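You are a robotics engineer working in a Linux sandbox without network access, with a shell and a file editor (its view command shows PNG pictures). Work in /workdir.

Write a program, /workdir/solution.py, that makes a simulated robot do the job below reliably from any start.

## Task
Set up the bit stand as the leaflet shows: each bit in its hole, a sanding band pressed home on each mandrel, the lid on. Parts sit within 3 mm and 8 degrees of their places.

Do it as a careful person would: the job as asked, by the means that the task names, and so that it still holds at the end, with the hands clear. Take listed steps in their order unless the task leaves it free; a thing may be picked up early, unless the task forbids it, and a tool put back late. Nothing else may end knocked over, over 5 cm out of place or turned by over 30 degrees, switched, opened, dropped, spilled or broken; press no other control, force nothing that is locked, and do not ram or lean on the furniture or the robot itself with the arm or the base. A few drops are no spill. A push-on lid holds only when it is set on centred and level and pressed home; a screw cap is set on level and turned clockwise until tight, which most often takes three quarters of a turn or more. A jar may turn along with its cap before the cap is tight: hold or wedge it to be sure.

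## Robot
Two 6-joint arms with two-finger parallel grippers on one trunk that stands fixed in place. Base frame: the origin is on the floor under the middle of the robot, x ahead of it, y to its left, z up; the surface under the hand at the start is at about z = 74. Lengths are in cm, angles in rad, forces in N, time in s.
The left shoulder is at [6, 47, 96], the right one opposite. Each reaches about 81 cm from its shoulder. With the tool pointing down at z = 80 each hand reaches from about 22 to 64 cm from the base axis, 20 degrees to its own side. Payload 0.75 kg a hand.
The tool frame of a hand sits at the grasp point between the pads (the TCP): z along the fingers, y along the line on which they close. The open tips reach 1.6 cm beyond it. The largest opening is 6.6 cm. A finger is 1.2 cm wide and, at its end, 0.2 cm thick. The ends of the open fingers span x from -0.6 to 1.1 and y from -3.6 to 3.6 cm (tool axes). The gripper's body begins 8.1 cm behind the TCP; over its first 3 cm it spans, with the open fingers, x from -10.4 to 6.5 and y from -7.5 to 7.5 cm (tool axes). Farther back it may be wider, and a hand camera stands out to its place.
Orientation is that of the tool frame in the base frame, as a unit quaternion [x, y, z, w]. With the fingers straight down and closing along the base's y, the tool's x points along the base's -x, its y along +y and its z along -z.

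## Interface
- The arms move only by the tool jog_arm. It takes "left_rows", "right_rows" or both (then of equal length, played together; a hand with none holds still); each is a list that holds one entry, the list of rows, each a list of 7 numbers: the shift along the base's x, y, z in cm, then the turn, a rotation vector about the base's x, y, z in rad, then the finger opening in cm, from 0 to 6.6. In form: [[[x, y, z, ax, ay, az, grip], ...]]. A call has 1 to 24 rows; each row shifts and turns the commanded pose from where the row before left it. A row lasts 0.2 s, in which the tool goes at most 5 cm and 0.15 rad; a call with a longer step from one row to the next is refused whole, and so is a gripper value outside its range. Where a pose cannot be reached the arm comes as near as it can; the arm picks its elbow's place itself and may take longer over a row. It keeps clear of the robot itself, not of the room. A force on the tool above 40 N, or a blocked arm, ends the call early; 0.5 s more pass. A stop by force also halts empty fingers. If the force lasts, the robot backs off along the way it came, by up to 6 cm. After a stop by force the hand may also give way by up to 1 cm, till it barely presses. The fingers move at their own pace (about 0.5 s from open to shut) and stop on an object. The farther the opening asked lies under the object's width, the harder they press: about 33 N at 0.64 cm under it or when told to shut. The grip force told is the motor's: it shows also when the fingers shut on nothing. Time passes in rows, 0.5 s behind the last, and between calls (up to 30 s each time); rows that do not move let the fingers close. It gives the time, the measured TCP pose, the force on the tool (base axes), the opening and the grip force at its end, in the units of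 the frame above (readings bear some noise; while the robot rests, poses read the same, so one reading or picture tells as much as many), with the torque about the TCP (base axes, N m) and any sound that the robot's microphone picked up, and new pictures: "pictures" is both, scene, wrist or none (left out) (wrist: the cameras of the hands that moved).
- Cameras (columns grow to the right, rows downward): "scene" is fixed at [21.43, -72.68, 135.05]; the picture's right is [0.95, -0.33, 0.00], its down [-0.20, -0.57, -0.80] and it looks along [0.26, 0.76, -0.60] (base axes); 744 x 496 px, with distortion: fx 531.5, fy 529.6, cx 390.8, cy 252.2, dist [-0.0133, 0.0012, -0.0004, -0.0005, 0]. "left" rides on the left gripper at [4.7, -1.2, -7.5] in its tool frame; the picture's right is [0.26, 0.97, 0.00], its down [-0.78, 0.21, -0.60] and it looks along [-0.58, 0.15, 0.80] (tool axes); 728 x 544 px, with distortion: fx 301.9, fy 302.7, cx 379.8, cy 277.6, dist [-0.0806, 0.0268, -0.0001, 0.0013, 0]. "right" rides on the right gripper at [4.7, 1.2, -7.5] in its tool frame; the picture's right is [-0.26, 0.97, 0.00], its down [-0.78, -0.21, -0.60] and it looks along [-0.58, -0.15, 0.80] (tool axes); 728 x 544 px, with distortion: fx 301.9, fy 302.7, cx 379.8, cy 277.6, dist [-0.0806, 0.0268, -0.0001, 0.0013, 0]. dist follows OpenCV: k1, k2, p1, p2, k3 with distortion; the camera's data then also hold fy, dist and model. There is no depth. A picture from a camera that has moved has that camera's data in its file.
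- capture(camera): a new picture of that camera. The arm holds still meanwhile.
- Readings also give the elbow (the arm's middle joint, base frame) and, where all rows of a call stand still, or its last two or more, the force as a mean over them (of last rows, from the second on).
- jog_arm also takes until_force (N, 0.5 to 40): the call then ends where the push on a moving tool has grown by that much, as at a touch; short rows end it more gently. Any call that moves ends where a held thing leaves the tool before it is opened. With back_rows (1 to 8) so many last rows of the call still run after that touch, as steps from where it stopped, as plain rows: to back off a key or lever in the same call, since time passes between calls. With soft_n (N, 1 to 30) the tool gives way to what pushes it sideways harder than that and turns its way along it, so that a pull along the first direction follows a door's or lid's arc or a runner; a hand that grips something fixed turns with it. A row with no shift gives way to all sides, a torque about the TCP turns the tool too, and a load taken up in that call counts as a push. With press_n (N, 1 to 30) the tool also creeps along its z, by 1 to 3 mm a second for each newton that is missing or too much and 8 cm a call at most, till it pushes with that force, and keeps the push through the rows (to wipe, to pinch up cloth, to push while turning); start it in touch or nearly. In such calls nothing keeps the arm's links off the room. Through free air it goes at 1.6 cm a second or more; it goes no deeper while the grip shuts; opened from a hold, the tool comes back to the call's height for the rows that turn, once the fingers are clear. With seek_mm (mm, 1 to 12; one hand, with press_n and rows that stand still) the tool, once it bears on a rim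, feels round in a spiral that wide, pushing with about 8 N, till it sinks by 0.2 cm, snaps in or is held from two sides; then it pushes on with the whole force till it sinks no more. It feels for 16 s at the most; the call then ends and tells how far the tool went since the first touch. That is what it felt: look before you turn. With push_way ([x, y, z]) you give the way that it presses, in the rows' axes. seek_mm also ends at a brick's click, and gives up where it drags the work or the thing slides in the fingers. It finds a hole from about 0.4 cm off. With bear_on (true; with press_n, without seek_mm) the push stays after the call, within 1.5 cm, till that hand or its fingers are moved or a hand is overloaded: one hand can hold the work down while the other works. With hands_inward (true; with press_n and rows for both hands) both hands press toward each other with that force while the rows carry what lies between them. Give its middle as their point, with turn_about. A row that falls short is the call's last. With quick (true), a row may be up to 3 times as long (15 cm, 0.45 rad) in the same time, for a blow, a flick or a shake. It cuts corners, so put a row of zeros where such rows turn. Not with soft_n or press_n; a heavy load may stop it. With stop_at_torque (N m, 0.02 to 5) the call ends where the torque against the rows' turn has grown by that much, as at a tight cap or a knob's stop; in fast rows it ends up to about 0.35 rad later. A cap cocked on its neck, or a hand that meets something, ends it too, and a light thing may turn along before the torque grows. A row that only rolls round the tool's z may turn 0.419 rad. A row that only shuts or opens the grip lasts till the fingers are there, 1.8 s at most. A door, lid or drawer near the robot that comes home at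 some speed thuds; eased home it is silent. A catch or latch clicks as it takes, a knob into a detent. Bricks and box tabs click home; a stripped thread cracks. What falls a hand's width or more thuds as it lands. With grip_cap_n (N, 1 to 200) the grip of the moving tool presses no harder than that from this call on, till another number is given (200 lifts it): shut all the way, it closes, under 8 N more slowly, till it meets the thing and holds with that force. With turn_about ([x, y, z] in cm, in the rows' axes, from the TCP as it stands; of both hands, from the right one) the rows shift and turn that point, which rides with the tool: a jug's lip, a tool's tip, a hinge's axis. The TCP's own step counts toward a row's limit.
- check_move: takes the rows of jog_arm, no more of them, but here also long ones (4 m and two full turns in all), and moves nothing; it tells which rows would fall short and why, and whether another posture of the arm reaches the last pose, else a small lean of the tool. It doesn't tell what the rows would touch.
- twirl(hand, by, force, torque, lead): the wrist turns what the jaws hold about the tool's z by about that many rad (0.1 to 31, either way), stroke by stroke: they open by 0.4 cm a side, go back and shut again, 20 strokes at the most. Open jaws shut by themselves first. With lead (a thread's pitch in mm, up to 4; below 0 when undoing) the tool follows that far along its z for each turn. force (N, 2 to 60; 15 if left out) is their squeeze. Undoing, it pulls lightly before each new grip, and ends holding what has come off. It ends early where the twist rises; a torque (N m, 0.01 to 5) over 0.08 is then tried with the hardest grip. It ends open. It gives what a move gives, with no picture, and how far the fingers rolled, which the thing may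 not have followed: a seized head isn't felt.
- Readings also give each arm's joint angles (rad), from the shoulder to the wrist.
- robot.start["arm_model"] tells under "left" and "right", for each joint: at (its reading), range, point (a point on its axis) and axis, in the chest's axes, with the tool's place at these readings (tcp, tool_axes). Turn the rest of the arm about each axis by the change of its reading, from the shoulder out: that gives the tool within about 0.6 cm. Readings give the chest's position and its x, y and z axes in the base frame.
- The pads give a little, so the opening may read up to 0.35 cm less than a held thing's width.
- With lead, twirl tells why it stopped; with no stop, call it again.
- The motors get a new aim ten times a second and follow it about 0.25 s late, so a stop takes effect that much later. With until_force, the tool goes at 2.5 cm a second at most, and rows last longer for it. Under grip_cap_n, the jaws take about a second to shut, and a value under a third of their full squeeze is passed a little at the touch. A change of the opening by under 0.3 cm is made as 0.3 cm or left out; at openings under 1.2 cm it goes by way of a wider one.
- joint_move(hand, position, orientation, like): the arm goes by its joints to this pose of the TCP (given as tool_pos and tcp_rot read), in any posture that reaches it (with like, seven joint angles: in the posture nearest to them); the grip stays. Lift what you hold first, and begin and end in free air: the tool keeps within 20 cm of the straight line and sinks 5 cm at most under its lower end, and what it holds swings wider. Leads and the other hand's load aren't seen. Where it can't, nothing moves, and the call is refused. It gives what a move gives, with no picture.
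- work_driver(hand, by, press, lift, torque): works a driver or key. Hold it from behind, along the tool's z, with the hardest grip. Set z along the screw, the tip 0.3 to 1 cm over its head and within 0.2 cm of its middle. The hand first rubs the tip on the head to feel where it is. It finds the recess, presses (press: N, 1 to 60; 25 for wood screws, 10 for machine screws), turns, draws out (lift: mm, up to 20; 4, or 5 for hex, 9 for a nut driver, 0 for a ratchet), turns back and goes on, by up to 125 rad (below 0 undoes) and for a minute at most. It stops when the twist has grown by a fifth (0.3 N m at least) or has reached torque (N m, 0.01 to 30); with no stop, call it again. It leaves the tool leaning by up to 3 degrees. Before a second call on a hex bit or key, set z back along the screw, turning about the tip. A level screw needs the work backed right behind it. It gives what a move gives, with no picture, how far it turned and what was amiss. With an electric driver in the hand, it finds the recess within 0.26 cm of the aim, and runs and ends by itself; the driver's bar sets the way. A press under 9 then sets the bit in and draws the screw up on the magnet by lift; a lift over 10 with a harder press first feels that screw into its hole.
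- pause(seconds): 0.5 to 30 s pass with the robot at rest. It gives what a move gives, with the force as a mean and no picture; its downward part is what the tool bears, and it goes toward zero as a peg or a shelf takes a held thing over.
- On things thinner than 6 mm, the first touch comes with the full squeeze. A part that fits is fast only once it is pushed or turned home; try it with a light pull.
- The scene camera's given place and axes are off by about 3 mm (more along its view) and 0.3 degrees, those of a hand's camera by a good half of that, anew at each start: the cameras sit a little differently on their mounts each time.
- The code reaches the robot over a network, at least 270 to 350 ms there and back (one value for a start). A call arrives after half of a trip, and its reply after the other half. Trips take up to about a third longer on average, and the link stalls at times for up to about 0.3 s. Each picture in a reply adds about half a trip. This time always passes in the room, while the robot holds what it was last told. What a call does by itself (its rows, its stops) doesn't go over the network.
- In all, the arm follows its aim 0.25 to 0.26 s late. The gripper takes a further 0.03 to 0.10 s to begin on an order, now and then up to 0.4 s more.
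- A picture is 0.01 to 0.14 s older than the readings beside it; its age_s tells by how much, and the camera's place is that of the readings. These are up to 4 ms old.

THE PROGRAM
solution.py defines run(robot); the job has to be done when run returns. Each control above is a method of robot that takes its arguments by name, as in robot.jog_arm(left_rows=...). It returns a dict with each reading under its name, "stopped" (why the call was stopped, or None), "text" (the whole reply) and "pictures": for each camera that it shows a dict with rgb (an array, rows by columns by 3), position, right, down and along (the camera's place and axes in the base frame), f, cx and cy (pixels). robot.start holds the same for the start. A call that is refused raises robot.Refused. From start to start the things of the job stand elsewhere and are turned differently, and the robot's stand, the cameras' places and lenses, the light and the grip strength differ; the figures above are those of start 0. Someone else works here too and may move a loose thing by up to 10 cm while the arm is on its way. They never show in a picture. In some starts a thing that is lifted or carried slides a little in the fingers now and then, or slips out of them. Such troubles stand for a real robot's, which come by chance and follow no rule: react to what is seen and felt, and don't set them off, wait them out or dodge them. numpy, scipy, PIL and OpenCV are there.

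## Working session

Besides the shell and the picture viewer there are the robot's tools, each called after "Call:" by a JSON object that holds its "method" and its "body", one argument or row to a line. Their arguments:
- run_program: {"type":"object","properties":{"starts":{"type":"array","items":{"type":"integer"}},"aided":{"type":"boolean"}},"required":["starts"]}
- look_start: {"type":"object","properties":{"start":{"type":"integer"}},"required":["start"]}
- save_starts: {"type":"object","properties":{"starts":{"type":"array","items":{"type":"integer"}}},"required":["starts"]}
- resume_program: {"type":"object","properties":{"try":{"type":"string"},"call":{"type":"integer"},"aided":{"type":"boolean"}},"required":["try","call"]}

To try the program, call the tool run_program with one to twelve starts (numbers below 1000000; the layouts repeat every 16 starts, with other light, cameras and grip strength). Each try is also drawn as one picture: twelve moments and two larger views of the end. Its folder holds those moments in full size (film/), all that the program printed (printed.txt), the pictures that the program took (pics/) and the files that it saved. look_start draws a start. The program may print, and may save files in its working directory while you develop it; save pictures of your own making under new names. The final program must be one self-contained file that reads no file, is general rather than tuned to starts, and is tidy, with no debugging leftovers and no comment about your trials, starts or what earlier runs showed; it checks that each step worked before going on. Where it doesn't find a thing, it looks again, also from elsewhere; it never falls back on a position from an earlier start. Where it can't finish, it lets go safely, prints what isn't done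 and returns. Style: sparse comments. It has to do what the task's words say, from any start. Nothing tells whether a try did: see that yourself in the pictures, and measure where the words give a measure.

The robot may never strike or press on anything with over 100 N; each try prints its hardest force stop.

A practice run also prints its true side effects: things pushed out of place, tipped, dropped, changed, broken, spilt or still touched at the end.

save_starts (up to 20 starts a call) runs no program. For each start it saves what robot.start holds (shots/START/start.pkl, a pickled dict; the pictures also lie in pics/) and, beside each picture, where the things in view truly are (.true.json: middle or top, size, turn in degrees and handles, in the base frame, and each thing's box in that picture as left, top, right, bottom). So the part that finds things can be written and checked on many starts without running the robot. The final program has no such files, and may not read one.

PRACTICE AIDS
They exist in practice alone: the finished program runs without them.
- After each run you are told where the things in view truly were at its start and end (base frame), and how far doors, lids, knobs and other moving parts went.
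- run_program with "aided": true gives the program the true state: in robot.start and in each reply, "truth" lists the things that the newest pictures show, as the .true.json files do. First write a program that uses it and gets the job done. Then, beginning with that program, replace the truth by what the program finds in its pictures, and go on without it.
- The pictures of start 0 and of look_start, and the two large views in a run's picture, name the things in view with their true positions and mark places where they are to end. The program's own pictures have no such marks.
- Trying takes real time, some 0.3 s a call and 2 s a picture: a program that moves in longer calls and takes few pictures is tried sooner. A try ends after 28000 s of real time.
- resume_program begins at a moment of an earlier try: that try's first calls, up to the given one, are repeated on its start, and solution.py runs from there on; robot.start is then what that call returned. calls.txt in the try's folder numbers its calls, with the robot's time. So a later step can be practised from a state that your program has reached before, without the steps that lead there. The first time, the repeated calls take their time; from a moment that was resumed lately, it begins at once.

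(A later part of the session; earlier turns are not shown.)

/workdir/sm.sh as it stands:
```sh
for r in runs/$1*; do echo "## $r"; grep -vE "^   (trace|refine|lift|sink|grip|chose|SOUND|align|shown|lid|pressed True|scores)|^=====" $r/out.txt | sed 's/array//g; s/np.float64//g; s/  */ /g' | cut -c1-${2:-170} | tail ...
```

```bash
cd /workdir; cat src/h_handling.py; 
```

```text
# ---------------------------------------------------------------- picking and placing

GRIP_HEIGHT = {'mandrel': 3.1, 'flame': 3.1, 'carbide': 3.15, 'polisher': 2.9, 'brush': 3.5, 'band': 0.75, 'lid': 5.15}
GIRTH = {'mandrel': 0.36, 'flame': 0.34, 'carbide': 0.4, 'polisher': 0.55, 'brush': 0.55, 'band': 0.62, 'lid': 1.4}
STAGES = [(x, y) for x in (33, 37, 41, 45) for y in range(-32, 33, 4)]
CORNERS = np.array([[0.85, 0, 1.58], [-0.14, 0, 1.53]])
HEELS = {False: (np.array([1.02, 0, 0.7]), 0.193), True: (np.array([-0.45, 0, 0.68]), 0.35)}


def foot_first(thing, t, R):
    """A held thing's frame in the tool's axes. Until a band has been tried, either end can be its foot."""
    if not thing.keyed and R[2, 2] > 0:
        return t + BAND_LENGTH * R[:, 2], R @ np.diag([1.0, -1, -1])
    return t, R


class Grasp:
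    """A tool orientation, and a point on the thing's axis that a point of the tool is to meet."""

    def __init__(self, arm, thing, R, height, on_tool, opening, cost, skew=0.0):
        self.arm, self.thing, self.opening, self.cost, self.skew = arm, thing, opening, cost, skew
        self.height, self.on_tool = height, np.array(on_tool, float)
        self.planned, self.staged = (R, thing.yaw()), False

    def R(self):
        R, yaw = self.planned
        return R if self.thing.stands() else rz(wrap(self.thing.yaw() - yaw, np.pi)) @ R

    def point(self):
        return self.thing.at(self.height)

    def p(self):
        return self.point() - self.R() @ self.on_tool

    def in_hand(self):
        t, R = self.thing.pose()
        return foot_first(self.thing, (t - self.p()) @ self.R(), self.R().T @ R)


class Planner(Scene):
    def grasps(self, arm, thing):
        if thing.stands():
            inverted = thing.axis()[2] < 0
            height, best = (0.5, 0.8) if inverted else (GRIP_HEIGHT[thing.kind], 0.5)
            for turned, tilt in itertools.product(np.arange(-1.05, 1.06, 0.15), np.arange(0.2, 1.0, 0.08)):
                yield Grasp(arm, thing, stance(arm.heading(thing.at(0)) + turned, tilt, inverted), height, [0.42 - 0.12 * inverted, 0, 1.55],
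                            3.2 if thing.kind == 'lid' else 2.0, 0.2 * abs(turned) + 0.6 * abs(tilt - best))
            return
        for quarter, skew, tilt in itertools.product(range(4), (0, -0.35, 0.35), np.arange(0.06, 0.93, 0.06)):
            endwise = quarter % 2
            if skew and (endwise or not thing.colour):
                continue
            if thing.colour:
                height, level = BAND_LENGTH / 2, BAND_RADIUS
            else:
                height = LENGTH[thing.kind] / 2 if endwise else GRIP_HEIGHT[thing.kind] + 0.2
                level = REST[thing.kind][0] + REST[thing.kind][1] * height
            azimuth = thing.yaw() + quarter * np.pi / 2 + skew
            R = stance(azimuth, tilt)
            middle = rz(azimuth) @ [0.5 - 0.42 * tilt, 0, level - 0.03]
            for opening in (1.9, 1.4):
                yield Grasp(arm, thing, R, height, CORNERS[0] + middle @ R, opening + (LENGTH[thing.kind] - 0.76) * endwise,
                            (0.5 if thing.colour else 1.5) * endwise + 1.9 - opening + 0.3 * abs(tilt - 0.6) + 3 * abs(skew), skew)

    def placings(self, arm, thing, t, R, goal, spare):
        """Hand poses that stand a thing, held at t and R, on a goal; each with its cost."""
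        S = swing(R[:, 2], UP)
        straight = arm.heading(goal) - bearing(S[:, 2])
        turns = straight + np.arange(-0.9, 0.91, 0.15)
        if thing.kind == 'lid':
            turns = self.base.yaw() - bearing((S @ R)[:, 0]) + np.array([0, np.pi])
        for angle in turns if S[2, 2] < -0.5 - 0.12 * spare else ():
            tool = rz(angle) @ S
            ease = min(arm.ease(goal + h * UP - tool @ t, tool) for h in (0, 4))
            if ease > 0.4 * spare - 0.3:
                yield 1 - ease + 0.25 * abs(wrap(angle - straight)) + self.whim(), goal - tool @ t, tool

    def best_placing(self, arm, thing, t, R, goal, blocks, spare=0):
        """With spare, it leaves a margin for a hold that turns out otherwise than planned."""
        best = None
        for cost, p, tool in sorted(self.placings(arm, thing, t, R, goal, spare), key=lambda c: c[0]):
            if best and cost > best[0]:
                break
            room = self.room(p, tool, 1.6, blocks)
            cost += 2 * max(0.25 - room, 0)
            if room > 0.15 * spare - 0.15 and (best is None or cost < best[0]):
                best = cost, p, tool
        return best

    def feasible(self, thing, arms):
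        """The grasps that are in reach and have room, cheapest first."""
        blocks = self.blocks([thing, thing.carrier] if thing.on('mandrel') else [thing])
        options = [(g.cost + 1 - ease + self.whim(), g) for arm in arms for g in self.grasps(arm, thing)
                   for ease in [min(arm.ease(g.p() + h * UP, g.R()) for h in (0, 4))] if ease > 0]
        return ((cost, g) for cost, g in sorted(options, key=lambda c: c[0]) if self.room(g.p(), g.R(), g.opening, blocks) > 0)

    def plan(self, thing, goal, without=()):
        """The cheapest grasp that one hand can both take and set down on the goal, with its cost."""
        blocks, best, known = self.blocks([thing, *without]), (np.inf, None), {}
        for cost, grasp in self.feasible(thing, self.arms):
            if cost > best[0]:
                break
            t, R = grasp.in_hand()
            key = grasp.arm, *np.round(R[:, 2] if thing.kind != 'lid' else R.ravel(), 2)
            if key not in known:
                known[key] = self.best_placing(grasp.arm, thing, t, R, goal, blocks, 1)
            if known[key] and cost + known[key][0] < best[0]:
                best = cost + known[key][0], grasp
        return best

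    def stagings(self, arm, thing, t, R, up):
        """Hand poses that lay a held thing on the bare table, easiest first; each with the thing as it then lies."""
        axis = R[:, 2]
        S = swing(axis, UP)
        if thing.kind in HEADS or axis @ up < 0.7:
            S = swing(up - 0.3 * UP - (up - 0.3 * UP) @ axis * axis, UP)
        V = thing.shape(UP).V @ R.T + t
        height = TABLE - (np.vstack([V, CORNERS]) @ S[2]).min()
        blocks, options = self.blocks([thing]), []
        for spot, turned in itertools.product(STAGES, np.arange(-1.5, 1.6, 0.3)):
            tool = rz(arm.heading(np.r_[spot, 0]) + turned - bearing(S[:, 2])) @ S
            p = np.r_[spot - (tool @ t)[:2], height]
            ease = min(arm.ease(p + h * UP, tool) for h in (0, 4))
            if ease > 0.2:
                options.append((1 - ease + 0.1 * abs(turned) + 0.01 * norm(spot - thing.at(0)[:2]), p, tool))
        for _, p, tool in sorted(options, key=lambda c: c[0]):
            points = V[::2] @ tool.T + p
            if self.gaps(points, blocks)[0].min() > 2.5 and points[:, 0].min() > NEAR and self.room(p, tool, 2.4, blocks) > 0:
                laid = copy.copy(thing)
                laid.put(p + tool @ t, tool @ R, None)
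                yield p, tool, laid

    def best_staging(self, arm, thing, t, R, up, goal, without):
        """A staging from which the thing can well be brought to the goal, with its cost."""
        best = np.inf, None
        for p, tool, laid in itertools.islice(self.stagings(arm, thing, t, R, up), 0, 300, 3):
            cost = self.plan(laid, goal, [thing, *without])[0]
            if cost < best[0]:
                best = cost, (p, tool)
            if cost < 0.35:
                break
        return best

    def choose(self, thing, goal, without):
        """A grasp that leads to the goal, directly or by way of a staging."""
        cost, grasp = self.plan(thing, goal, without)
        if cost < 1.0:
            return grasp
        for _, other in itertools.islice(self.feasible(thing, self.arms), 0, 24, 4):
            if self.best_staging(other.arm, thing, *other.in_hand(), other.R()[2], goal, without)[0] < cost - 0.4:
                other.staged = True
                return other
        if grasp is None:
            raise Trouble(f'no hand can get at the {thing}')
        return grasp


class Handler(Planner):
    def sight_before_grasp(self, grasp, first):
        arm, thing = grasp.arm, grasp.thing
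        view = self.look(arm)[0]
        if thing.on('mandrel'):
            score = self.align(self.clear_of(view, thing), thing, 0.15)
        elif thing.sunk:
            if not self.register(view, thing.carrier, 14 * first, first):
                raise Trouble(f'the {thing.carrier} has moved')
            score = thing.refine([self.clear_of(view, thing)], [0.03, 0.03, 0.01, 0.03, 0.03, 0], 0.7) if first else 1
        elif thing.kind == 'lid':
            if first:
                seen = spot_knob(view, lambda middle: view.on_plane(middle, thing.at(KNOB_TOP - 0.6)[2])[0] - (KNOB_TOP - 0.6) * UP)
                if seen is None or norm(seen - thing.at(0)) > 2:
                    raise Trouble('the lid is not where it was')
                thing.put(seen, thing.pose()[1], None)
            t, score = fit_knob(view, thing.at(0), 0.15)
            thing.put(t, thing.pose()[1], None)
        else:
            if first:
                if thing.colour:
                    seen = self.spot_band(view, thing.colour)
                    if seen is None or norm(seen.middle() - thing.middle()) > 1.8:
                        raise Trouble(f'the {thing} is not where it was')
                    thing.move_over(seen.middle())
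                else:
                    thing.follow(view, 27)
                thing.trace(view, 0.15)
                self.align(view, thing, 0.4)
            thing.follow(view, 12)
            score = thing.trace(view, 0.15)[0]
        if score < (0.15 if thing.sunk else 0.3):
            raise Trouble(f'the {thing} is not where it was')

    def settle(self, grasp):
        """Sets the open fingers down round a lying thing. The touch tells how high the hand truly is."""
        arm = grasp.arm
        for _ in range(4):
            if not arm.sink(grasp.on_tool, grasp.point() - 1.0 * UP, 4.0, step=0.2):
                arm.bias[2] += np.clip(grasp.point()[2] - arm.point(grasp.on_tool)[2], -0.25, 1)
            self.sight_before_grasp(grasp, False)
            miss = grasp.point() - arm.point(grasp.on_tool)
            if norm(miss) < 0.22:
                return
            arm.rise(1.2)
        raise Trouble(f'the fingers do not get round the {grasp.thing}')

    def approach(self, grasp):
        arm, thing = grasp.arm, grasp.thing
        arm.grip = grasp.opening
        self.travel(arm, grasp.p() + 4.5 * UP, grasp.R())
        self.sight_before_grasp(grasp, True)
        S = grasp.R() @ arm.pose()[1].T
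        if norm(rotvec(S)) > 0.04:
            arm.swivel(S, grasp.on_tool)
            arm.rise(0)
        over = (thing.model()[1][:, 2].max() + 0.4 - grasp.point()[2] if thing.stands() else 1.1) * UP
        arm.sink(grasp.on_tool, grasp.point() + over, step=0.3)
        self.sight_before_grasp(grasp, False)
        if thing.stands():
            arm.sink(grasp.on_tool, grasp.point(), step=0.25)
        else:
            self.settle(grasp)

    def pick(self, grasp):
        arm, thing = grasp.arm, grasp.thing
        self.approach(grasp)
        for force in (8, 8) if grasp.opening > 4 else (24,) if 0.5 < GIRTH[thing.kind] < 1 else (12, 12, 200):
            width = arm.set_grip(0, grip_cap_n=force)
        if width < GIRTH[thing.kind] or self.link.reply['stopped']:
            arm.set_grip(grasp.opening)
            arm.lift(3)
            raise Trouble(f'the fingers got no good hold of the {thing}')
        before = copy.copy(thing)
        thing.put(*thing.pose(), arm)
        if grasp.skew:
            S = swing(thing.R[:, 2], thing.R[:, 2] * [1, 0, 1])
            thing.t, thing.R = thing.t + grasp.height * (thing.R - S @ thing.R)[:, 2], S @ thing.R
        thing.t[1] -= (thing.t + thing.R[:, 2] * grasp.height)[1]
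        thing.t, thing.R = foot_first(thing, thing.t, thing.R)
        thing.sunk, arm.held, arm.taken, arm.up = 0.0, thing, (thing.t, thing.R), arm.pose()[1][2]
        if self.loose.get(thing.name) is thing:
            del self.loose[thing.name]
        self.draw_out(arm, before)

    def draw_out(self, arm, before):
        """Lifts what has just been grasped, and puts it back if its holder comes along."""
        thing, start = arm.held, arm.point(TIP)
        if before.on('mandrel'):
            self.watch(arm, before.carrier.at(FLANGE))
            arm.lift(1.05, 0.3)
            stuck = self.has_risen(before.carrier, self.other(arm), (arm.point(TIP) - start)[2], thing)
            if not stuck:
                arm.climb(start + 2.2 * UP, 0.3)
        else:
            arm.lift(2.2)
            bias = arm.bias
            stuck = before.sunk and not (self.register(self.look(arm)[0], before.carrier) and norm(arm.bias - bias) < 0.7)
            arm.bias = bias
        self.check_hold(arm)
        if stuck:
            arm.sink(TIP, start + 0.15 * UP)
            self.release(arm)
            vars(thing).update(vars(before))
            arm.lift(3)
            raise Trouble(f'the {before.carrier} came up with the {thing}')

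    def has_risen(self, mandrel, watcher, height, band):
        view = self.look(watcher)[0]
        self.register(view, self.base, 12)
        view, scores = self.clear_of(view, mandrel).masked([band]), []
        for rise in (0, height / 2, height):
            probe = copy.copy(mandrel)
            probe.t, probe.sunk = probe.t + rise * UP, probe.sunk - rise
            scores.append(probe.refine([view], [0.02, 0.02, 0.01 + 0.15 * rise, 0.02, 0.02, 0], 0.8, reaches=(3, 2, 1.5)))
        return max(scores[1:]) > scores[0] + 0.05

    @staticmethod
    def check_hold(arm):
        if arm.width() < 0.15:
            raise Trouble(f'the {arm.held} has slipped out of the fingers')

    def release(self, arm):
        arm.set_grip(min(max(arm.width() + 1.1, 1.6), WIDE))
        arm.held = None

    def set_aside(self, arm, goal, without):
        thing = arm.held
        pose = (self.best_staging(arm, thing, thing.t, thing.R, arm.up, goal, without)[1]
                or next(self.stagings(arm, thing, thing.t, thing.R, arm.up), ())[:2])
        if not pose:
            raise Trouble(f'there is no place to lay the {thing} down')
        p, R = pose
        self.travel(arm, p + 2 * UP, R)
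        arm.sink(np.zeros(3), p - UP, 3.5, 0.25)
        thing.put(*thing.pose(), None)
        self.loose[thing.name] = thing
        self.release(arm)
        arm.lift(3)

    def watch(self, arm, point):
        """Brings the other hand's camera to where it sees, from the side, what a hand does at a point."""
        p, R = arm.pose()
        avoid = np.vstack([self.cloud(arm, p + h * UP, R) for h in (-3, 0, 3)])
        watcher, holes = self.other(arm), np.array([self.base.at(hole, DECK) for hole in BACK_ROW + FRONT_ROW])

        def merit(p, S, ray, distance):
            shown = (np.abs(watcher.lens.pix((holes - p) @ S) - [364, 130]) < [320, 110]).all(1).mean()
            return abs(ray @ R[:, 1]) + 0.6 * shown - 0.025 * distance - 3 * max(0.5 + ray[2], 0)

        self.vantage(watcher, point, merit, (19, 21, 23, 26, 30), avoid=avoid)

    @staticmethod
    def measure_hold(arm, views):
        """Fits the held thing where it last was, and from other guesses if it has slid."""
        thing, (t, R), fits = arm.held, arm.taken, []
        pivot = GRIP_HEIGHT[thing.kind]
        slides = [(t + pivot * R[:, 2] + (slid - pivot) * ry(angle) @ R[:, 2], ry(angle) @ R)
                  for angle, slid in itertools.product((0, -0.2, 0.2, -0.45, 0.45), (0, -0.3, 0.3))]
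        for thing.t, thing.R in [(thing.t, thing.R)] * 2 + slides:
            score = thing.refine(views, [0.15, 0.03, 0.15, 0.04, 0.1, 0.04], pivot, arm.pose()[1],
                                 (8, 6, 4, 3, 2, 1.5) if fits else (4, 3, 2, 1.5))
            turned = thing.R[:, 2] - R[:, 2]
            fits.append((score - 0.25 * norm(turned) - 0.15 * norm(thing.t - t + pivot * turned) - 0.04 * (len(fits) > 1),
                         score, thing.t, thing.R))
            if len(fits) > 1 and max(f[1] for f in fits) > 0.75:
                break
        _, thing.score, thing.t, thing.R = max(fits, key=lambda f: f[0])
        return thing.score

    def both_views(self, arm, search):
        """Views of the base from a hand that holds something and from the other. The first may show too little of it."""
        views = self.look(arm, self.other(arm))
        self.check_hold(arm)
        if not self.register(views[1], self.base, search):
            raise Trouble('the base is not where it was')
        self.register(views[0], self.base, search)
        return views

    def inspect(self, arm, search=0, mandrel=None):
        """Measures the held thing, and a mandrel under it, against the base with both cameras."""
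        thing, views = arm.held, self.both_views(arm, search)
        t, R = self.base.pose()
        for view in views:
            self.peer(view, arm)
            view.solids.append(ConvexHull(slab(7.15, 3.75, (0, DECK - 0.05)) @ R.T + t).equations)
        own, side = (self.clear_of(v, thing) for v in views)
        score = self.measure_hold(arm, [own, side])
        if thing.colour and thing.exposure(side) > 0.3:
            score = min(score, copy.copy(thing).refine([side], np.zeros(6), 0, reaches=[1.5]))
        if score < 0.25:
            raise Trouble(f'the two cameras do not agree about the {thing}')
        if mandrel:
            mandrel.plant(self.base, mandrel.hole)
            views = [self.clear_of(v, mandrel).masked([thing]) for v in views]
            if mandrel.refine(views, [0.01, 0.01, 0.005, 0.015, 0.015, 0], 0.8, reaches=(3, 2, 1.5, 1.5)) < 0.5:
                mandrel.plant(self.base, mandrel.hole)
        return score

    def carry(self, arm, goal, over, without=()):
        """Takes the held thing to a height over its goal, and has the other hand watch."""
        thing = arm.held
        _, p, R = self.best_placing(arm, thing, thing.t, thing.R, goal, self.blocks(without))
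        self.travel(arm, p + over * UP, R)
        self.watch(arm, goal + (over - 1.5) * UP)

    def line_up(self, arm, goal, mandrel=None):
        """Brings the held thing upright over a goal, and measures it there."""
        thing = arm.held
        for _ in range(5):
            if thing.axis()[2] < np.cos(0.04):
                S = swing(thing.axis(), UP)
                R = S @ arm.pose()[1]
                if thing.axis()[2] < np.cos(0.3) or arm.ease(goal() - R @ thing.t, R) < -0.4:
                    raise Trouble(f'the {thing} has turned in the fingers')
                arm.swivel(S, thing.t)
                arm.rise(max(goal()[2] + 2.2 - thing.at(0)[2], 0))
            arm.sink(thing.t, goal() + 1.3 * UP)
            self.inspect(arm, 0, mandrel)
            if thing.axis()[2] > np.cos(0.05) and norm((thing.at(0) - goal())[:2]) < 0.35:
                return
            arm.rise(0.8)

    def insert(self, arm, hole):
        thing = arm.held
        mouth = lambda: self.base.at(hole, DECK)
        self.carry(arm, mouth() - 1.2 * UP, 3.7)
        self.inspect(arm, 12)
        for k in range(6):
            self.line_up(arm, mouth)
            arm.sink(thing.t, mouth() + 0.25 * UP)
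            if norm((thing.at(0) - mouth())[:2]) < 0.12 + 0.01 * k:
                arm.sink(thing.t, mouth() - 0.5 * UP)
                self.inspect(arm)
                off = thing.at(0) - mouth()
                if off[2] < -0.25 and norm(off[:2]) < 0.15:
                    break
            arm.rise(2.0)
        else:
            raise Trouble(f'the {thing} does not go into its hole')
        arm.sink(thing.t, mouth() - (BORE_DEPTH - 0.4) * UP, 8)
        self.release(arm)
        thing.plant(self.base, hole)
        arm.lift(2.0)

    def sleeve(self, arm, mandrel):
        band = arm.held
        top = lambda: mandrel.at(LENGTH['mandrel'])
        self.carry(arm, mandrel.at(FLANGE - 0.15), 3.9, [mandrel])
        self.inspect(arm, 12, mandrel)
        for _ in range(4):
            self.line_up(arm, top, mandrel)
            if arm.sink(band.t, top() - 0.55 * UP, 3.0, 0.12, 14):
                break
            arm.rise(2.0)
        else:
            raise Trouble(f'the {band} does not go onto its mandrel')
        arm.sink(band.t, top() - 1.0 * UP, 5.0)
        self.release(arm)
        band.put(mandrel.at(FLANGE), mandrel.pose()[1], mandrel)
        arm.lift(2.5)

    def measure_lid(self, arm, search=0):
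        """Measures the lid while it is high enough for its edges not to be taken for the base's."""
        lid, views = arm.held, self.both_views(arm, search)
        lid.score = lid.refine(views, [0.15, 0.15, 0.15, 0.04, 0.04, 0.04], GRIP_HEIGHT['lid'], reaches=(24, 16, 12, 8, 6, 4, 3, 2, 1.5))
        return lid.score

    def squaring(self, lid):
        """The turn that makes the lid level and square with the base."""
        S = swing(lid.axis(), UP)
        return rz(wrap(self.base.yaw() - bearing(S @ lid.pose()[1][:, 0]), np.pi)) @ S

    def cover(self, arm):
        lid = arm.held
        seat = lambda height=0.0: self.base.at(SEAT + height)
        self.carry(arm, seat(), 5.5)
        for k in range(8):
            self.measure_lid(arm, 12)
            for _ in range(3):
                if norm(rotvec(self.squaring(lid))) > 0.012:
                    arm.swivel(self.squaring(lid), lid.t)
                    arm.rise(seat(5.5)[2] - lid.at(0)[2])
            arm.sink(lid.t, seat(4.0), steer=lambda: self.squaring(lid))
            self.measure_lid(arm)
            arm.sink(lid.t, seat(1.1), steer=lambda: self.squaring(lid))
            if arm.sink(lid.t, seat(0.35), 3.5, 0.12, 20, lambda: self.squaring(lid)):
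                break
            arm.rise(4.5)
        else:
            raise Trouble('the lid does not go over the deck')
        arm.sink(lid.t, seat(-0.5), 4.0)
        arm.press(lid.t + GRIP_HEIGHT['lid'] * lid.R[:, 2], 12)
        self.release(arm)
        lid.put(seat(), self.base.pose()[1], self.base)
        arm.lift(3)

    def press_band(self, band):
        """Presses on a seated band with the flat of the shut fingers."""
        top, blocks, options = band.at(BAND_LENGTH), self.blocks([band, band.carrier]), []
        for arm, over, slope, turned in itertools.product(self.arms, HEELS, np.arange(0.2, 0.5, 0.04), np.arange(-1.2, 1.21, 0.15)):
            heel, taper = HEELS[over]
            R = stance(arm.heading(top) + turned, np.pi / 2 - slope - taper, over)
            ease = min(arm.ease(top + h * UP - R @ heel, R) for h in (0, 4))
            if ease > 0.2:
                options.append((4 * slope - ease + 0.2 * abs(turned) + 0.01 * norm(arm.point(TIP) - top) + 0.2 * over + self.whim(), arm, heel, R))
        for _, arm, heel, R in sorted(options, key=lambda c: c[0]):
            if self.room(top - R @ heel, R, 0, blocks) > 0.3:
                break
        else:
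            raise Trouble(f'there is no room to press the {band}')
        arm.grip = 0
        self.travel(arm, top + 3 * UP - R @ heel, R)
        for height in (1.2, -0.5):
            view = self.look(arm)[0]
            found, view = self.register(view, self.base, 12), self.clear_of(view, band)
            if not (self.align(view, band, 0.15) > 0.5 if band.exposure(view) > 0.4 else found):
                raise Trouble(f'the {band} is not where it was')
            arm.sink(heel, band.at(BAND_LENGTH) + height * UP, 3.0, 0.2)
        arm.press(heel, 21)
        miss = arm.point(heel) - band.at(BAND_LENGTH)
        arm.lift(3)
        if not self.link.snapped and (miss[2] < -0.6 or norm(miss[:2]) > 0.5):
            raise Trouble(f'the fingers slid off the {band}')
```

```bash
cd /workdir; cat src/i_job.py; cat dv.py; cat exp20.py; cat wrapper.py 
```

```text
# ---------------------------------------------------------------- the job

PLAN = ([('mandrel', hole) for hole in BACK_ROW] + list(zip(BAND_ORDER, BACK_ROW)) + list(zip(BIT_ORDER, FRONT_ROW))
        + [('lid', None)])


class Job(Handler):
    def __init__(self, robot):
        super().__init__(robot)
        self.done, self.checked, self.fast = {}, set(), set()

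    def source(self, name):
        """The thing to work on next: a held or a loose one before one that stands in a holder."""
        free = [t for t in self.things if t.name == name and t not in self.done.values()]
        for thing in free:
            if thing.carrier in self.arms:
                return thing
        stock = sorted((t for t in free if t.sunk or t.on('mandrel')), key=lambda t: t.on('board'))
        return stock[0] if stock and name not in self.loose else self.study(name)

    def fetch(self, thing, goal, without=()):
        """Gets a thing into a hand that can set it on the goal, and gives that hand."""
        for _ in range(4):
            arm, staged = thing.carrier, False
            if arm not in self.arms:
                grasp = self.choose(thing, goal, without)
                self.pick(grasp)
                arm, staged = grasp.arm, grasp.staged
            if not staged and self.best_placing(arm, thing, thing.t, thing.R, goal, self.blocks(without)):
                return arm
            self.set_aside(arm, goal, without)
            thing = self.source(thing.name)
        raise Trouble(f'no hand gets a fit hold of the {thing}')

    def shown(self, thing, view):
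        """Whether a view shows a thing at its place on the stand."""
        view, probe = self.clear_of(view, thing), copy.copy(thing)
        if thing.kind == 'lid':
            t, score = fit_knob(view, thing.at(0), 0.15)
            return score > 0.55 and norm(np.cross(t - thing.at(0), unit(thing.at(KNOB_TOP) - view.o))) < 0.25
        sigma = [0.1, 0.1, 0.06, 0.03, 0.03, 0] if thing.colour else [0.02, 0.02, 0.02, 0.03, 0.03, 0]
        score = probe.refine([view], sigma, 0.8, reaches=(4, 3, 2, 1.5))
        if thing.exposure(view) < 0.4 or norm(probe.middle() - thing.middle()) > 0.35:
            return False
        if thing.colour:
            return score > 0.6 and tinted(view, thing.colour)[view.cover(*probe.model(), 0) > view.hidden].mean() > 0.35
        return score > 0.5

    def confirm(self, thing, holder=None):
        """Looks whether a thing is in its place on the stand or another holder: first as the hands are, then from elsewhere."""
        holder = holder or self.base
        point = thing.at(KNOB_TOP) if thing.kind == 'lid' else thing.middle()
        free = sorted((arm for arm in self.arms if not arm.held), key=lambda arm: norm(point - arm.shoulder))
        near = [arm for arm in free if norm(arm.point(TIP) - point) < 22]
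        if near and any(self.register(view, holder) and self.shown(thing, view) for view in self.look(*near)):
            return True
        for aside in (0.5, -0.5, 0):
            self.view_from(free[0], point, (19, 22, 26), aside, 1.0)
            view = self.look(free[0])[0]
            if not self.register(view, holder, 12):
                self.refind(holder, free[0])
            elif self.shown(thing, view):
                return True
        return False

    def mislay(self, thing):
        """Notes that a thing is not where it should be, and so lies about somewhere near."""
        self.done = {step: t for step, t in self.done.items() if t is not thing}
        thing.put(np.r_[thing.at(0)[:2], TABLE], ry(np.pi / 2) if thing.kind != 'lid' else rz(thing.yaw()), None)
        thing.sunk, thing.keyed = 0.0, thing.kind != 'band'
        self.loose[thing.name] = thing

    def expect(self, thing):
        if not self.confirm(thing):
            self.mislay(thing)
            raise Trouble(f'the {thing} is not in its place')

    def find_standing(self, bit):
        """Looks whether a loose bit has dropped into an empty hole near it."""
        for holder, holes in ((self.base, BACK_ROW + FRONT_ROW), (self.board, SLOTS)):
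            holes = [hole for hole in holes if norm(holder.at(hole, 0) - bit.at(0)) < 2.5
                     and not any(t.sunk and t.carrier is holder and t.hole == hole for t in self.things)]
            for hole in holes:
                lying = copy.copy(bit)
                bit.plant(holder, hole)
                if self.confirm(bit, holder):
                    del self.loose[bit.name]
                    return
                vars(bit).update(vars(lying))

    def put_bit(self, kind, hole):
        bit = self.source(kind)
        if not (bit.on('base') and bit.sunk and bit.hole == hole):
            arm = self.fetch(bit, self.base.at(hole, DECK - 1.2))
            bit = arm.held
            self.insert(arm, hole)
        return bit

    def put_band(self, colour, hole):
        mandrel = self.done['mandrel', hole]
        for _ in range(8):
            band = self.source(colour)
            if band.carrier is not mandrel or band.axis()[2] < 0:
                arm = self.fetch(band, mandrel.at(FLANGE - 0.15), [mandrel])
                band = arm.held
                self.expect(mandrel)
                self.sleeve(arm, mandrel)
                if not self.confirm(band):
                    self.mislay(band)
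                continue
            if not self.link.snapped and colour not in self.fast:
                self.press_band(band)
            if self.link.snapped or colour in self.fast:
                self.fast.add(colour)
                self.link.snapped = False
                return band
            band.flip()  # it only snaps on with one end first
            band.keyed = True
        raise Trouble(f'the {colour} band does not go home')

    def put_lid(self):
        arm = self.fetch(self.source('lid'), self.base.at(SEAT))
        lid = arm.held
        self.cover(arm)
        return lid

    def do(self, step):
        name, hole = step
        for arm in self.arms:
            if arm.held and arm.held.name != name:
                self.set_aside(arm, self.base.at(DECK + 1), [])
        self.done[step] = (self.put_lid() if name == 'lid' else self.put_band(name, hole) if name in BAND_ORDER
                           else self.put_bit(name, hole))

    def advance(self):
        """Checks the last step's result, or all of them before the lid goes on, and does the next step."""
        step = next((step for step in PLAN if step not in self.done), None)
        for thing in self.done.values():
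            if thing not in self.checked:
                self.expect(thing)
                self.checked.add(thing)
        if step:
            self.do(step)
            self.checked.discard(self.done[step])
            if len(self.done) == len(PLAN) - 1:
                self.checked -= {t for t in self.done.values() if t.kind != 'mandrel'}
        return step

    def recover(self):
        """Gets the hands clear, and finds out anew where the holders are."""
        for arm in self.arms:
            if arm.held and arm.width() < 0.15:
                self.mislay(arm.held)
                arm.held = None
            if arm.point(TIP)[2] < TABLE + 9:
                arm.lift(4)
            if arm.held:
                self.park(arm)
        free = [arm for arm in self.arms if not arm.held]
        if self.surveyed:
            self.refind(self.base, free[0])
            if self.left in free and any(t.on('board') or t.kind in HEADS and not t.sunk for t in self.things):
                self.refind(self.board, self.left)
            if self.right in free and self.loose:
                with contextlib.suppress(Trouble):
                    self.refind(self.tray, self.right)
            for thing in self.things:
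                if thing.on('mandrel') and thing not in self.done.values() and not self.confirm(thing):
                    self.mislay(thing)
                if thing.kind in HEADS and self.loose.get(thing.name) is thing:
                    self.find_standing(thing)

    def attempt(self, action):
        for k in range(8):
            try:
                self.unrest = 0.08 * k
                if k:
                    self.recover()
                return action()
            except Trouble as trouble:
                print(f'Trying again: {trouble}.')
                last = trouble
        raise last

    def work(self):
        self.attempt(self.calibrate)
        self.attempt(self.survey)
        for _ in range(len(PLAN) + 8):
            if not self.attempt(self.advance):
                return

    def leave(self):
        """Sets down what is still held, and takes the hands away."""
        for arm in self.arms:
            with contextlib.suppress(Trouble):
                if arm.point(TIP)[2] < TABLE + 9:
                    arm.lift(4)
                if arm.held and arm.width() > 0.15:
                    self.set_aside(arm, self.base.at(DECK), [])
        for arm in self.arms:
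            with contextlib.suppress(Trouble):
                self.park(arm)


def run(robot):
    job = Job(robot)
    try:
        job.work()
    except Trouble as trouble:
        print(f'Stopping: {trouble}.')
    job.leave()
    undone = [name for name, hole in PLAN if job.done.get((name, hole)) not in job.checked]
    print(f'Not done: {", ".join(undone)}.' if undone else 'The bit stand is set up.')
"""dev helpers: tracing of core"""
import core, dbg, cv2, numpy as np, time, pickle
from core import *
np.set_printoptions(precision=2,suppress=True,linewidth=200)
class D: n=0; T={}; truth=[]; views=[]; S=None; pics=True
def save(im,name):
    D.n+=1
    if D.pics: cv2.imwrite(f'd{D.n:03d}_{name}.jpg',im,[cv2.IMWRITE_JPEG_QUALITY,90])
def wrapm(cls,name,after):
    f=getattr(cls,name)
    def g(*a,**k):
        r=f(*a,**k); after(r,*a,**k); return r
    setattr(cls,name,g)
def upd(r,link,**k):
    t=link.reply.get('truth')
    if t and k.get('pictures'):
        D.truth=t
        for x in t: D.T[x['name']]=x
wrapm(Link,'jog',upd)
def near(p,r=3): return [(t['name'],t['centre'],t['tilt'],t['yaw']) for t in D.truth if np.linalg.norm(np.array(t['centre'][:2])-p[:2])<r and t['size'][0]<2]
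def shade(view):
    v=copy.copy(view); v.rgb=view.rgb*np.where(view.hidden[...,None]>0,[.8,.8,1.15],1); return v
def refined(r,thing,views,*a,**k):
    arm=thing.carrier if isinstance(thing.carrier,Arm) else None
    if arm and not k.get('final') or k.get('reaches')==[1.5]: return
    print('   refine',thing,'%.2f'%r,'axis',thing.axis(),'t',thing.t, ('R',thing.R[:,2],'w',arm.width(),'true',[x[1:3] for x in near(thing.at(LENGTH[thing.kind]/2),.8) if x[1][2]>thing.at(0)[2]+.3]) if arm else '','#%d'%(D.n+1))
    box=int(np.clip(LENGTH.get(thing.kind,4)*20,40,80)) if thing.kind!='lid' else 280
    save(np.hstack([dbg.draw(shade(v),[thing.model(v.o)],box,200/box,rot=True) for v in views]),str(thing).replace(' ','_'))
wrapm(Thing,'refine',refined)
_mh=Handler.measure_hold
def mh(arm,views):
    th=arm.held; vs=[copy.copy(v) for v in views]
    for v in vs: v.arm=None; v.__dict__.pop('tints',None); v.rgb=v.rgb.astype(np.float16)
    if D.cases: pickle.dump((vs,th.kind,th.colour,th.t,th.R,arm.pose(),D.truth),open(f'hold{D.n+1}.pkl','wb'))
    r=_mh(arm,views); refined(r,th,views,final=True); return r
Handler.measure_hold=staticmethod(mh); D.cases=False
def keep(v,th):
    v=copy.copy(v); v.arm=None; pickle.dump((v,Thing(th.kind,*th.pose(),None,th.colour)),open(f'case{D.n+1}.pkl','wb'))
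def reg(r,S,view,thing,*a,**k):
    if not r: print(' NOT registered',view.arm.side,thing,'#%d'%(D.n+1)); keep(S.clear_of(view,thing),thing); save(dbg.draw(shade(view),[thing.model(view.o)],None,1,rot=True),'unreg')
    elif D.verbose: print('   reg',view.arm.side,thing,'bias',view.arm.bias*10)
D.verbose=False
_al=Scene.align
def al(view,thing,sigma):
    b=view.arm.bias; r=_al(view,thing,sigma); print('   align',thing,'%.2f'%r,(view.arm.bias-b)*10,'#%d'%(D.n+1))
    save(dbg.draw(shade(view),[thing.model(view.o)],50,4,rot=True),'align'); return r
Scene.align=staticmethod(al)
wrapm(Scene,'register',reg)
wrapm(Arm,'set_grip',lambda r,arm,o,**k:print('   grip',o,k,r,arm.read('grasp_force')))
def stopd(r,link,**k):
    if r: print('   STOP',r)
    if 'heard' in link.reply['text'] or 'sound' in link.reply['text']: print('   SOUND',[l for l in link.reply['text'].split('\n') if 'heard' in l or 'sound' in l])
wrapm(Link,'jog',stopd)
def pressed(r,link,**k):
    if 'until_force' in k: print('   until',r,link.reply['right_tool_pos'],link.reply['right_contact_force'])
    if 'press_n' in k:
        arm=D.S.left if 'left_rows' in k else D.S.right; q=link.reply
        print('   press',k['press_n'],arm.held and (arm.held.at(0)-D.S.base.at(0))[2].round(2),arm.point(TIP),arm.read('contact_force'),q.get(arm.side+'_mean force'),q.get('heard'),q['stopped'],'w',arm.width(),arm.read('grasp_force'))
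wrapm(Link,'jog',pressed)
def chosen(g,S,thing,*a): print('   chose',thing,g.arm.side,'staged' if g.staged else 'direct','tilt %.2f'%np.arccos(-g.R()[2,2]),'open',g.opening,'at',thing.at(0),'call',len(S.link.robot.log))
wrapm(Planner,'choose',chosen)

_sink=Arm.sink
def sink(arm,local,goal,*a,**k):
    n=len(arm.link.robot.log); r=_sink(arm,local,goal,*a,**k)
    print('   sink',r,(arm.point(local)-goal)*10,'push %.1f'%arm.push(),'calls',len(arm.link.robot.log)-n); return r
Arm.sink=sink

def resume(robot,run,name='state'):
    S,*rest=pickle.load(open(f'/workdir/runs/{run}/{name}.pkl','rb')); S.link.robot=robot; S.link.reply=robot.start; D.S=S; S.__class__=Job; S.link.snapped=False; S.fast=getattr(S,'fast',set()); S.dice=np.random.default_rng(0); S.unrest=0.0; S.checked=getattr(S,'checked',set(S.done.values()))
    for s in S.calibration.sights: s.moved=getattr(s,'moved',False)
    for t in S.things: t.hole=getattr(t,'hole',None) or (t.sunk and min(BACK_ROW+FRONT_ROW+SLOTS,key=lambda h:norm(t.t[:2]-h)))
    for t in S.things: t.keyed=getattr(t,'keyed',t.kind!='band')
    for a in S.arms:
        if not hasattr(a,'slack'): a.slack=np.zeros(6)
    return (S,*rest)
def checkpoint(S,*rest,name='state.pkl',base=0):
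    robot=S.link.robot; S.link.robot=None; pickle.dump((S,*rest,base+len(robot.log)-1),open(name,'wb')); S.link.robot=robot
def tr(name):
    t=[x for x in D.truth if name in x['name']]
    return [(x['centre'],x['tilt'],x['yaw']) for x in t]

_lift=Arm.lift
def lift(arm,h,*a,**k):
    p=arm.point(TIP); r=_lift(arm,h,*a,**k); print('   lift %.1f'%h,(arm.point(TIP)-p)*10); return r
Arm.lift=lift
_press=Arm.press
def press(arm,local,force):
    n=len(arm.link.robot.log); r=_press(arm,local,force); L=arm.link.robot.log[n:]
    print('   pressed',arm.link.snapped,arm.side,'tilt %.2f'%np.arccos(-arm.pose()[1][2,2]),'over' if arm.pose()[1][2,0]>0 else 'under','free',arm.free,[round(l[2][arm.side+'_contact_force'][2]-arm.free) for l in L],'lat',L[max(len(L)-2,0)][2][arm.side+'_contact_force'][:2]); return r
Arm.press=press
def lidm(r,S,arm,*a):
    lid=arm.held; T=[x for x in D.truth if 'lid' in x['name']]; B=[x for x in D.truth if 'base' in x['name']]
    print('   lid %.2f'%r,'rel',(lid.at(2.9)-S.base.at(1.3)),'turn',rotvec(S.squaring(lid))*1e3,'true',T and B and (np.array(T[0]['centre'])-B[0]['centre'],T[0]['tilt'],T[0]['yaw']-B[0]['yaw']))
wrapm(Handler,'measure_lid',lidm)
_r=Thing.refine
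def r2(th,views,*a,**k):
    r=_r(th,views,*a,**k)
    if th.kind=='lid': save(np.hstack([dbg.draw(v,[th.model(v.o)],None,1,gamma=1,rot=True) for v in views]),'lid')
    return r
Thing.refine=r2
_si=Sight.__init__
D.scores=[]
def si(s,view,thing,search,sigma):
    _si(s,view,thing,search,sigma); D.scores.append((thing.kind,search,round(s.score,2),int(s.count)))
Sight.__init__=si
def shown(r,S,thing,view):
    print('   shown',thing,r,view.arm.side,'#%d'%D.n)
wrapm(Job,'shown',shown)
def spotted(b,S,view,kind):
    print('   spot',kind,b and ('%.2f'%b.score,b.middle(),'%.0f'%np.degrees(b.yaw()),near(b.middle(),1.5)[:1]),'#%d'%(D.n+1))
    if b: D.n+=1; cv2.imwrite(f'd{D.n:03d}_spot.jpg',dbg.draw(shade(view),[b.model(view.o)],80,2.5,rot=True))
wrapm(Scene,'spot_bit',spotted)
def traced(r,th,view,*a):
    if th.kind in HEADS and len(a)>1: return
    print('   trace',th,'%.2f %.2f'%r,'axis',th.axis(),'mid',th.middle(),th.carrier,[x[1:] for x in near(th.middle(),1.5)][:1],'#%d'%(D.n+1))
    box=int(np.clip(LENGTH.get(th.kind,4)*20,40,80)); save(dbg.draw(shade(view),[th.model(view.o)],box,200/box,rot=True),'trace')
wrapm(Thing,'trace',traced)
def risen(r,S,m,w,h,band):
    T=[x for x in D.truth if 'mandrel' in x['name'] and 'sanding band for' not in x['name'] and x['size'][2]>3 and norm(np.array(x['centre'][:2])-m.at(2)[:2])<1.3]
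    print('  RISEN',r,'h %.2f'%h,'true',[round(x['centre'][2]-77,2) for x in T],'w',S.other(w).width())
wrapm(Handler,'has_risen',risen)
class Cap(BaseException): pass
def cap(r,link,**k):
    if len(link.robot.log)>D.cap: raise SystemError('call cap')
D.cap=4000
wrapm(Link,'jog',cap)
from dv import *
def run(robot):
    t0=time.time(); _do=Job.do
    def do(S,step):
        D.S=S; print('=====',step[0],'call',len(robot.log),'t %.0f'%S.link.reply['time_s'],'real %.0f cpu %.0f'%(time.time()-t0,time.process_time()))
        if not any(a.held for a in S.arms): checkpoint(S,name='s%02d.pkl'%PLAN.index(step))
        return _do(S,step)
    Job.do=do
    try: core.run(robot)
    finally:
        Job.do=_do
        print('   scores',' '.join('%s%d:%.2f'%(k[:2],s,c) for k,s,c,n in D.scores if c<0.5))
import sys, os, traceback, importlib; sys.path.append('/workdir')
from dev import Log
def run(robot):
    import pick
    exp=importlib.import_module(pick.exp(int(os.getcwd().split('start')[-1])))
    robot=Log(robot); out=sys.stdout; sys.stdout=open('out.txt','w',buffering=1)
    try: exp.run(robot)
    except Exception: traceback.print_exc(file=sys.stdout)
    finally: robot.save(); sys.stdout.close(); sys.stdout=out
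```

```bash
cd /workdir; sh sm.sh 052 170 22
```

```text
## runs/052_start16
Trying again: the brown band is not where it was.
Trying again: the yellow band has turned in the fingers.
Trying again: the yellow band does not go onto its mandrel.
Trying again: the yellow band does not go onto its mandrel.
Trying again: the two cameras do not agree about the yellow band.
Trying again: the two cameras do not agree about the yellow band.
Trying again: the two cameras do not agree about the yellow band.
Trying again: the yellow band does not go onto its mandrel.
Trying again: the two cameras do not agree about the yellow band.
Stopping: the two cameras do not agree about the yellow band.
Not done: yellow, pink, blue, flame, carbide, polisher, brush, lid.
===== yellow call 2906 t 4152 real 2796 cpu 83
## runs/052_start17
 pressed False right tilt 1.14 under free 2.2 [3, 4, 6, 8, 9, 12, 13, 15, 16, 18, 20, 20, 23, 21, 17, 12, 7, 4, 2] lat [-1.4, -3.1]
 RISEN False h 1.04 true [0.0] w 0.72
 pressed False right tilt 0.43 under free -1.0 [6, 11, 10, 12, 14, 14, 8, 2] lat [-2.2, -3.6]
The bit stand is set up.
===== lid call 1884 t 2749 real 1653 cpu 72
## runs/052_start19
 pressed False left tilt 1.14 under free 2.4 [4, 5, 8, 9, 10, 12, 12, 12, 16, 18, 19, 21, 24, 24, 16, 14, 8, 4, 3] lat [-0.8, 1.7]
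 RISEN False h 0.84 true [0.0] w 0.72
 NOT registered left base #110
 NOT registered left base #111
 NOT registered right base #120
 NOT registered right base #121
 pressed False right tilt 1.16 under free 1.9 [5, 6, 8, 11, 13, 17, 16, 20, 20, 19, 24, 23, 18, 13, 5, 4] lat [0.4, -1.1]
 RISEN False h 1.06 true [0.0] w 0.7
 NOT registered left base #174
 pressed False right tilt 0.74 under free -1.7 [6, 8, 12, 11, 6, 6] lat [-5.8, -10.5]
The bit stand is set up.
===== lid call 1964 t 3263 real 1984 cpu 86
## runs/052_start20
 NOT registered left base #57
 pressed False left tilt 1.15 under free 2.7 [5, 8, 8, 9, 11, 12, 14, 16, 16, 19, 21, 23, 24, 18, 14, 9, 2] lat [-0.8, -0.1]
 RISEN False h 0.89 true [0.0] w 0.73
 NOT registered left base #82
 NOT registered left base #95
 NOT registered left base #96
 NOT registered left base #105
 NOT registered left base #106
 pressed False right tilt 1.15 under free 2.9 [3, 4, 6, 7, 8, 10, 12, 14, 16, 19, 20, 23, 22, 16, 10, 7, 2] lat [-2.0, -1.5]
 RISEN True h 0.74 true [0.0] w 0.73
Trying again: the mandrel came up with the pink band.
 NOT registered left base #167
 NOT registered left base #168
 pressed False right tilt 0.83 under free -2.0 [8, 6, 8, 10, 11, 13, 15, 9, 3, 4] lat [-0.8, -0.2]
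The bit stand is set up.
===== lid call 1926 t 2930 real 1849 cpu 82
## runs/052_start25
 STOP stopped in row 1 (left hand): the held thing left the tool; the commanded pose is now the measured one
 NOT registered left board #10
 NOT registered left board #11
Trying again: the mandrel has slipped out of the fingers.
 STOP stopped in row 1 (left hand): the held thing left the tool; the commanded pose is now the measured one
 NOT registered left board #14
 NOT registered left board #15
Trying again: the mandrel has slipped out of the fingers.
Trying again: the fingers got no good hold of the mandrel.
Trying again: the fingers got no good hold of the mandrel.
Trying again: the fingers got no good hold of the mandrel.
Trying again: the fingers got no good hold of the mandrel.
Trying again: the fingers got no good hold of the mandrel.
Trying again: the fingers got no good hold of the mandrel.
Trying again: the fingers got no good hold of the mandrel.
Trying again: the fingers got no good hold of the mandrel.
Stopping: the fingers got no good hold of the mandrel.
Not done: mandrel, mandrel, mandrel, brown, yellow, pink, blue, flame, carbide, polisher, brush, lid.
===== mandrel call 702 t 1190 real 502 cpu 28
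## runs/052_start26
 NOT registered left board #181
 STOP stopped in row 1 (left hand): the held thing left the tool; the commanded pose is now the measured one
Trying again: the board came up with the carbide.
 STOP stopped in row 1 (left hand): the held thing left the tool; the commanded pose is now the measured one
Trying again: the fingers got no good hold of the carbide.
 STOP stopped in row 2 (left hand): the held thing left the tool; the commanded pose is now the measured one
Trying again: the fingers got no good hold of the carbide.
 NOT registered left board #185
 NOT registered left board #186
 STOP stopped in row 1 (left hand): the held thing left the tool; the commanded pose is now the measured one
Trying again: the board came up with the carbide.
 STOP stopped in row 1 (left hand): the held thing left the tool; the commanded pose is now the measured one
 NOT registered left board #188
 NOT registered left board #189
Trying again: the carbide has slipped out of the fingers.
 STOP stopped in row 1 (left hand): the held thing left the tool; the commanded pose is now the measured one
Trying again: the fingers got no good hold of the carbide.
 NOT registered left board #195
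 NOT registered left board #196
Trying again: the board came up with the carbide.
Stopping: the board came up with the carbide.
Not done: carbide, polisher, brush, lid.
===== carbide call 2320 t 3571 real 2180 cpu 94
## runs/052_start27
Trying again: the right hand finds no place to look from.
Trying again: the right hand finds no place to look from.
 pressed False left tilt 1.14 under free 3.0 [4, 7, 5, 9, 10, 11, 12, 14, 15, 17, 21, 21, 21, 17, 12, 6, 2] lat [-0.5, 0.2]
 RISEN False h 0.85 true [0.0] w 0.72
 NOT registered left base #110
 NOT registered left base #112
 NOT registered left base #114
 NOT registered left base #115
 NOT registered left base #141
 NOT registered left base #143
 NOT registered left base #145
 NOT registered left base #146
 pressed False right tilt 0.84 under free -0.8 [9, 9, 12, 14, 13, 8, 2] lat [-3.3, -2.9]
The bit stand is set up.
===== lid call 1796 t 2804 real 1687 cpu 79
## runs/052_start28
 pressed False left tilt 1.15 under free 2.9 [4, 6, 8, 8, 9, 9, 13, 15, 17, 18, 20, 23, 22, 15, 11, 8, 3] lat [1.1, 0.3]
 RISEN False h 0.92 true [0.0] w 0.71
 pressed False left tilt 1.17 under free 3.5 [7, 8, 8, 9, 12, 16, 16, 18, 20, 22, 22, 16, 9, 6, 5] lat [0.6, 0.0]
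 RISEN True h 0.89 true [0.0] w 0.74
Trying again: the mandrel came up with the yellow band.
 RISEN False h 0.96 true [0.0] w 0.71
Trying again: the pink band is not where it was.
 pressed False right tilt 1.16 under free 2.3 [5, 5, 9, 9, 10, 12, 14, 16, 18, 20, 21, 24, 24, 18, 13, 6, 3] lat [-0.5, -0.5]
 RISEN False h 0.82 true [0.0] w 0.74
Trying again: the pink band is not where it was.
 NOT registered left base #194
 NOT registered left base #195
Trying again: the fingers got no good hold of the brush.
 pressed False right tilt 0.61 under free -0.7 [8, 10, 12, 13, 13, 5, 5] lat [-3.4, -4.0]
The bit stand is set up.
===== lid call 2300 t 3711 real 2270 cpu 93
## runs/052_start29
Trying again: the blue band is not where it was.
 pressed False left tilt 1.14 under free 3.4 [5, 5, 8, 8, 10, 12, 11, 14, 16, 18, 19, 21, 24, 23, 19, 14, 10, 4, 3] lat [-1.5, 2.7]
 RISEN False h 0.81 true [0.0] w 0.71
 NOT registered left base #145
 NOT registered left base #146
 pressed False right tilt 0.66 under free -1.4 [7, 8, 11, 14, 12, 5, 5] lat [-6.9, -6.7]
The bit stand is set up.
===== lid call 1605 t 2413 real 1047 cpu 39
## runs/052_start30
 pressed False right tilt 1.16 under free 3.0 [4, 7, 8, 10, 10, 13, 14, 17, 18, 20, 22, 22, 16, 11, 6, 3] lat [-1.2, -1.6]
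 RISEN True h 1.04 true [0.8] w 0.74
Trying again: the mandrel came up with the yellow band.
 RISEN False h 0.96 true [0.0] w 0.74
 pressed False right tilt 1.18 under free 3.4 [5, 6, 10, 11, 14, 16, 18, 18, 20, 21, 22, 26, 18, 14, 7, 4] lat [2.6, 3.2]
 RISEN False h 1.50 true [0.0] w 0.74
Trying again: the pink band is not where it was.
Trying again: the pink band is not where it was.
Trying again: the pink band does not go onto its mandrel.
Trying again: the pink band does not go onto its mandrel.
Trying again: the pink band does not go onto its mandrel.
Trying again: the pink band does not go onto its mandrel.
 NOT registered right base #242
 pressed False right tilt 0.56 under free -0.4 [5, 7, 10, 10, 12, 12, 13, 7, 2] lat [6.8, 8.3]
The bit stand is set up.
===== lid call 3187 t 4899 real 3231 cpu 104
## runs/052_start31
 NOT registered left base #54
 pressed False left tilt 1.14 under free 2.3 [4, 7, 6, 6, 9, 10, 12, 14, 16, 17, 21, 20, 13, 11, 7, 2] lat [-0.8, 1.9]
 RISEN False h 1.05 true [0.0] w 0.71
 pressed False left tilt 1.17 under free 3.8 [5, 8, 10, 10, 12, 14, 16, 16, 20, 19, 23, 22, 18, 11, 8, 3] lat [1.2, -1.5]
 RISEN False h 0.85 true [0.0] w 0.74
Trying again: the pink band has turned in the fingers.
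 NOT registered left base #172
 NOT registered left base #173
 pressed False right tilt 0.80 under free -2.6 [7, 10, 10, 12, 14, 13, 8, 4] lat [-4.2, -6.3]
 NOT registered left base #213
 NOT registered left base #214
The bit stand is set up.
===== lid call 1785 t 2808 real 1737 cpu 88
```

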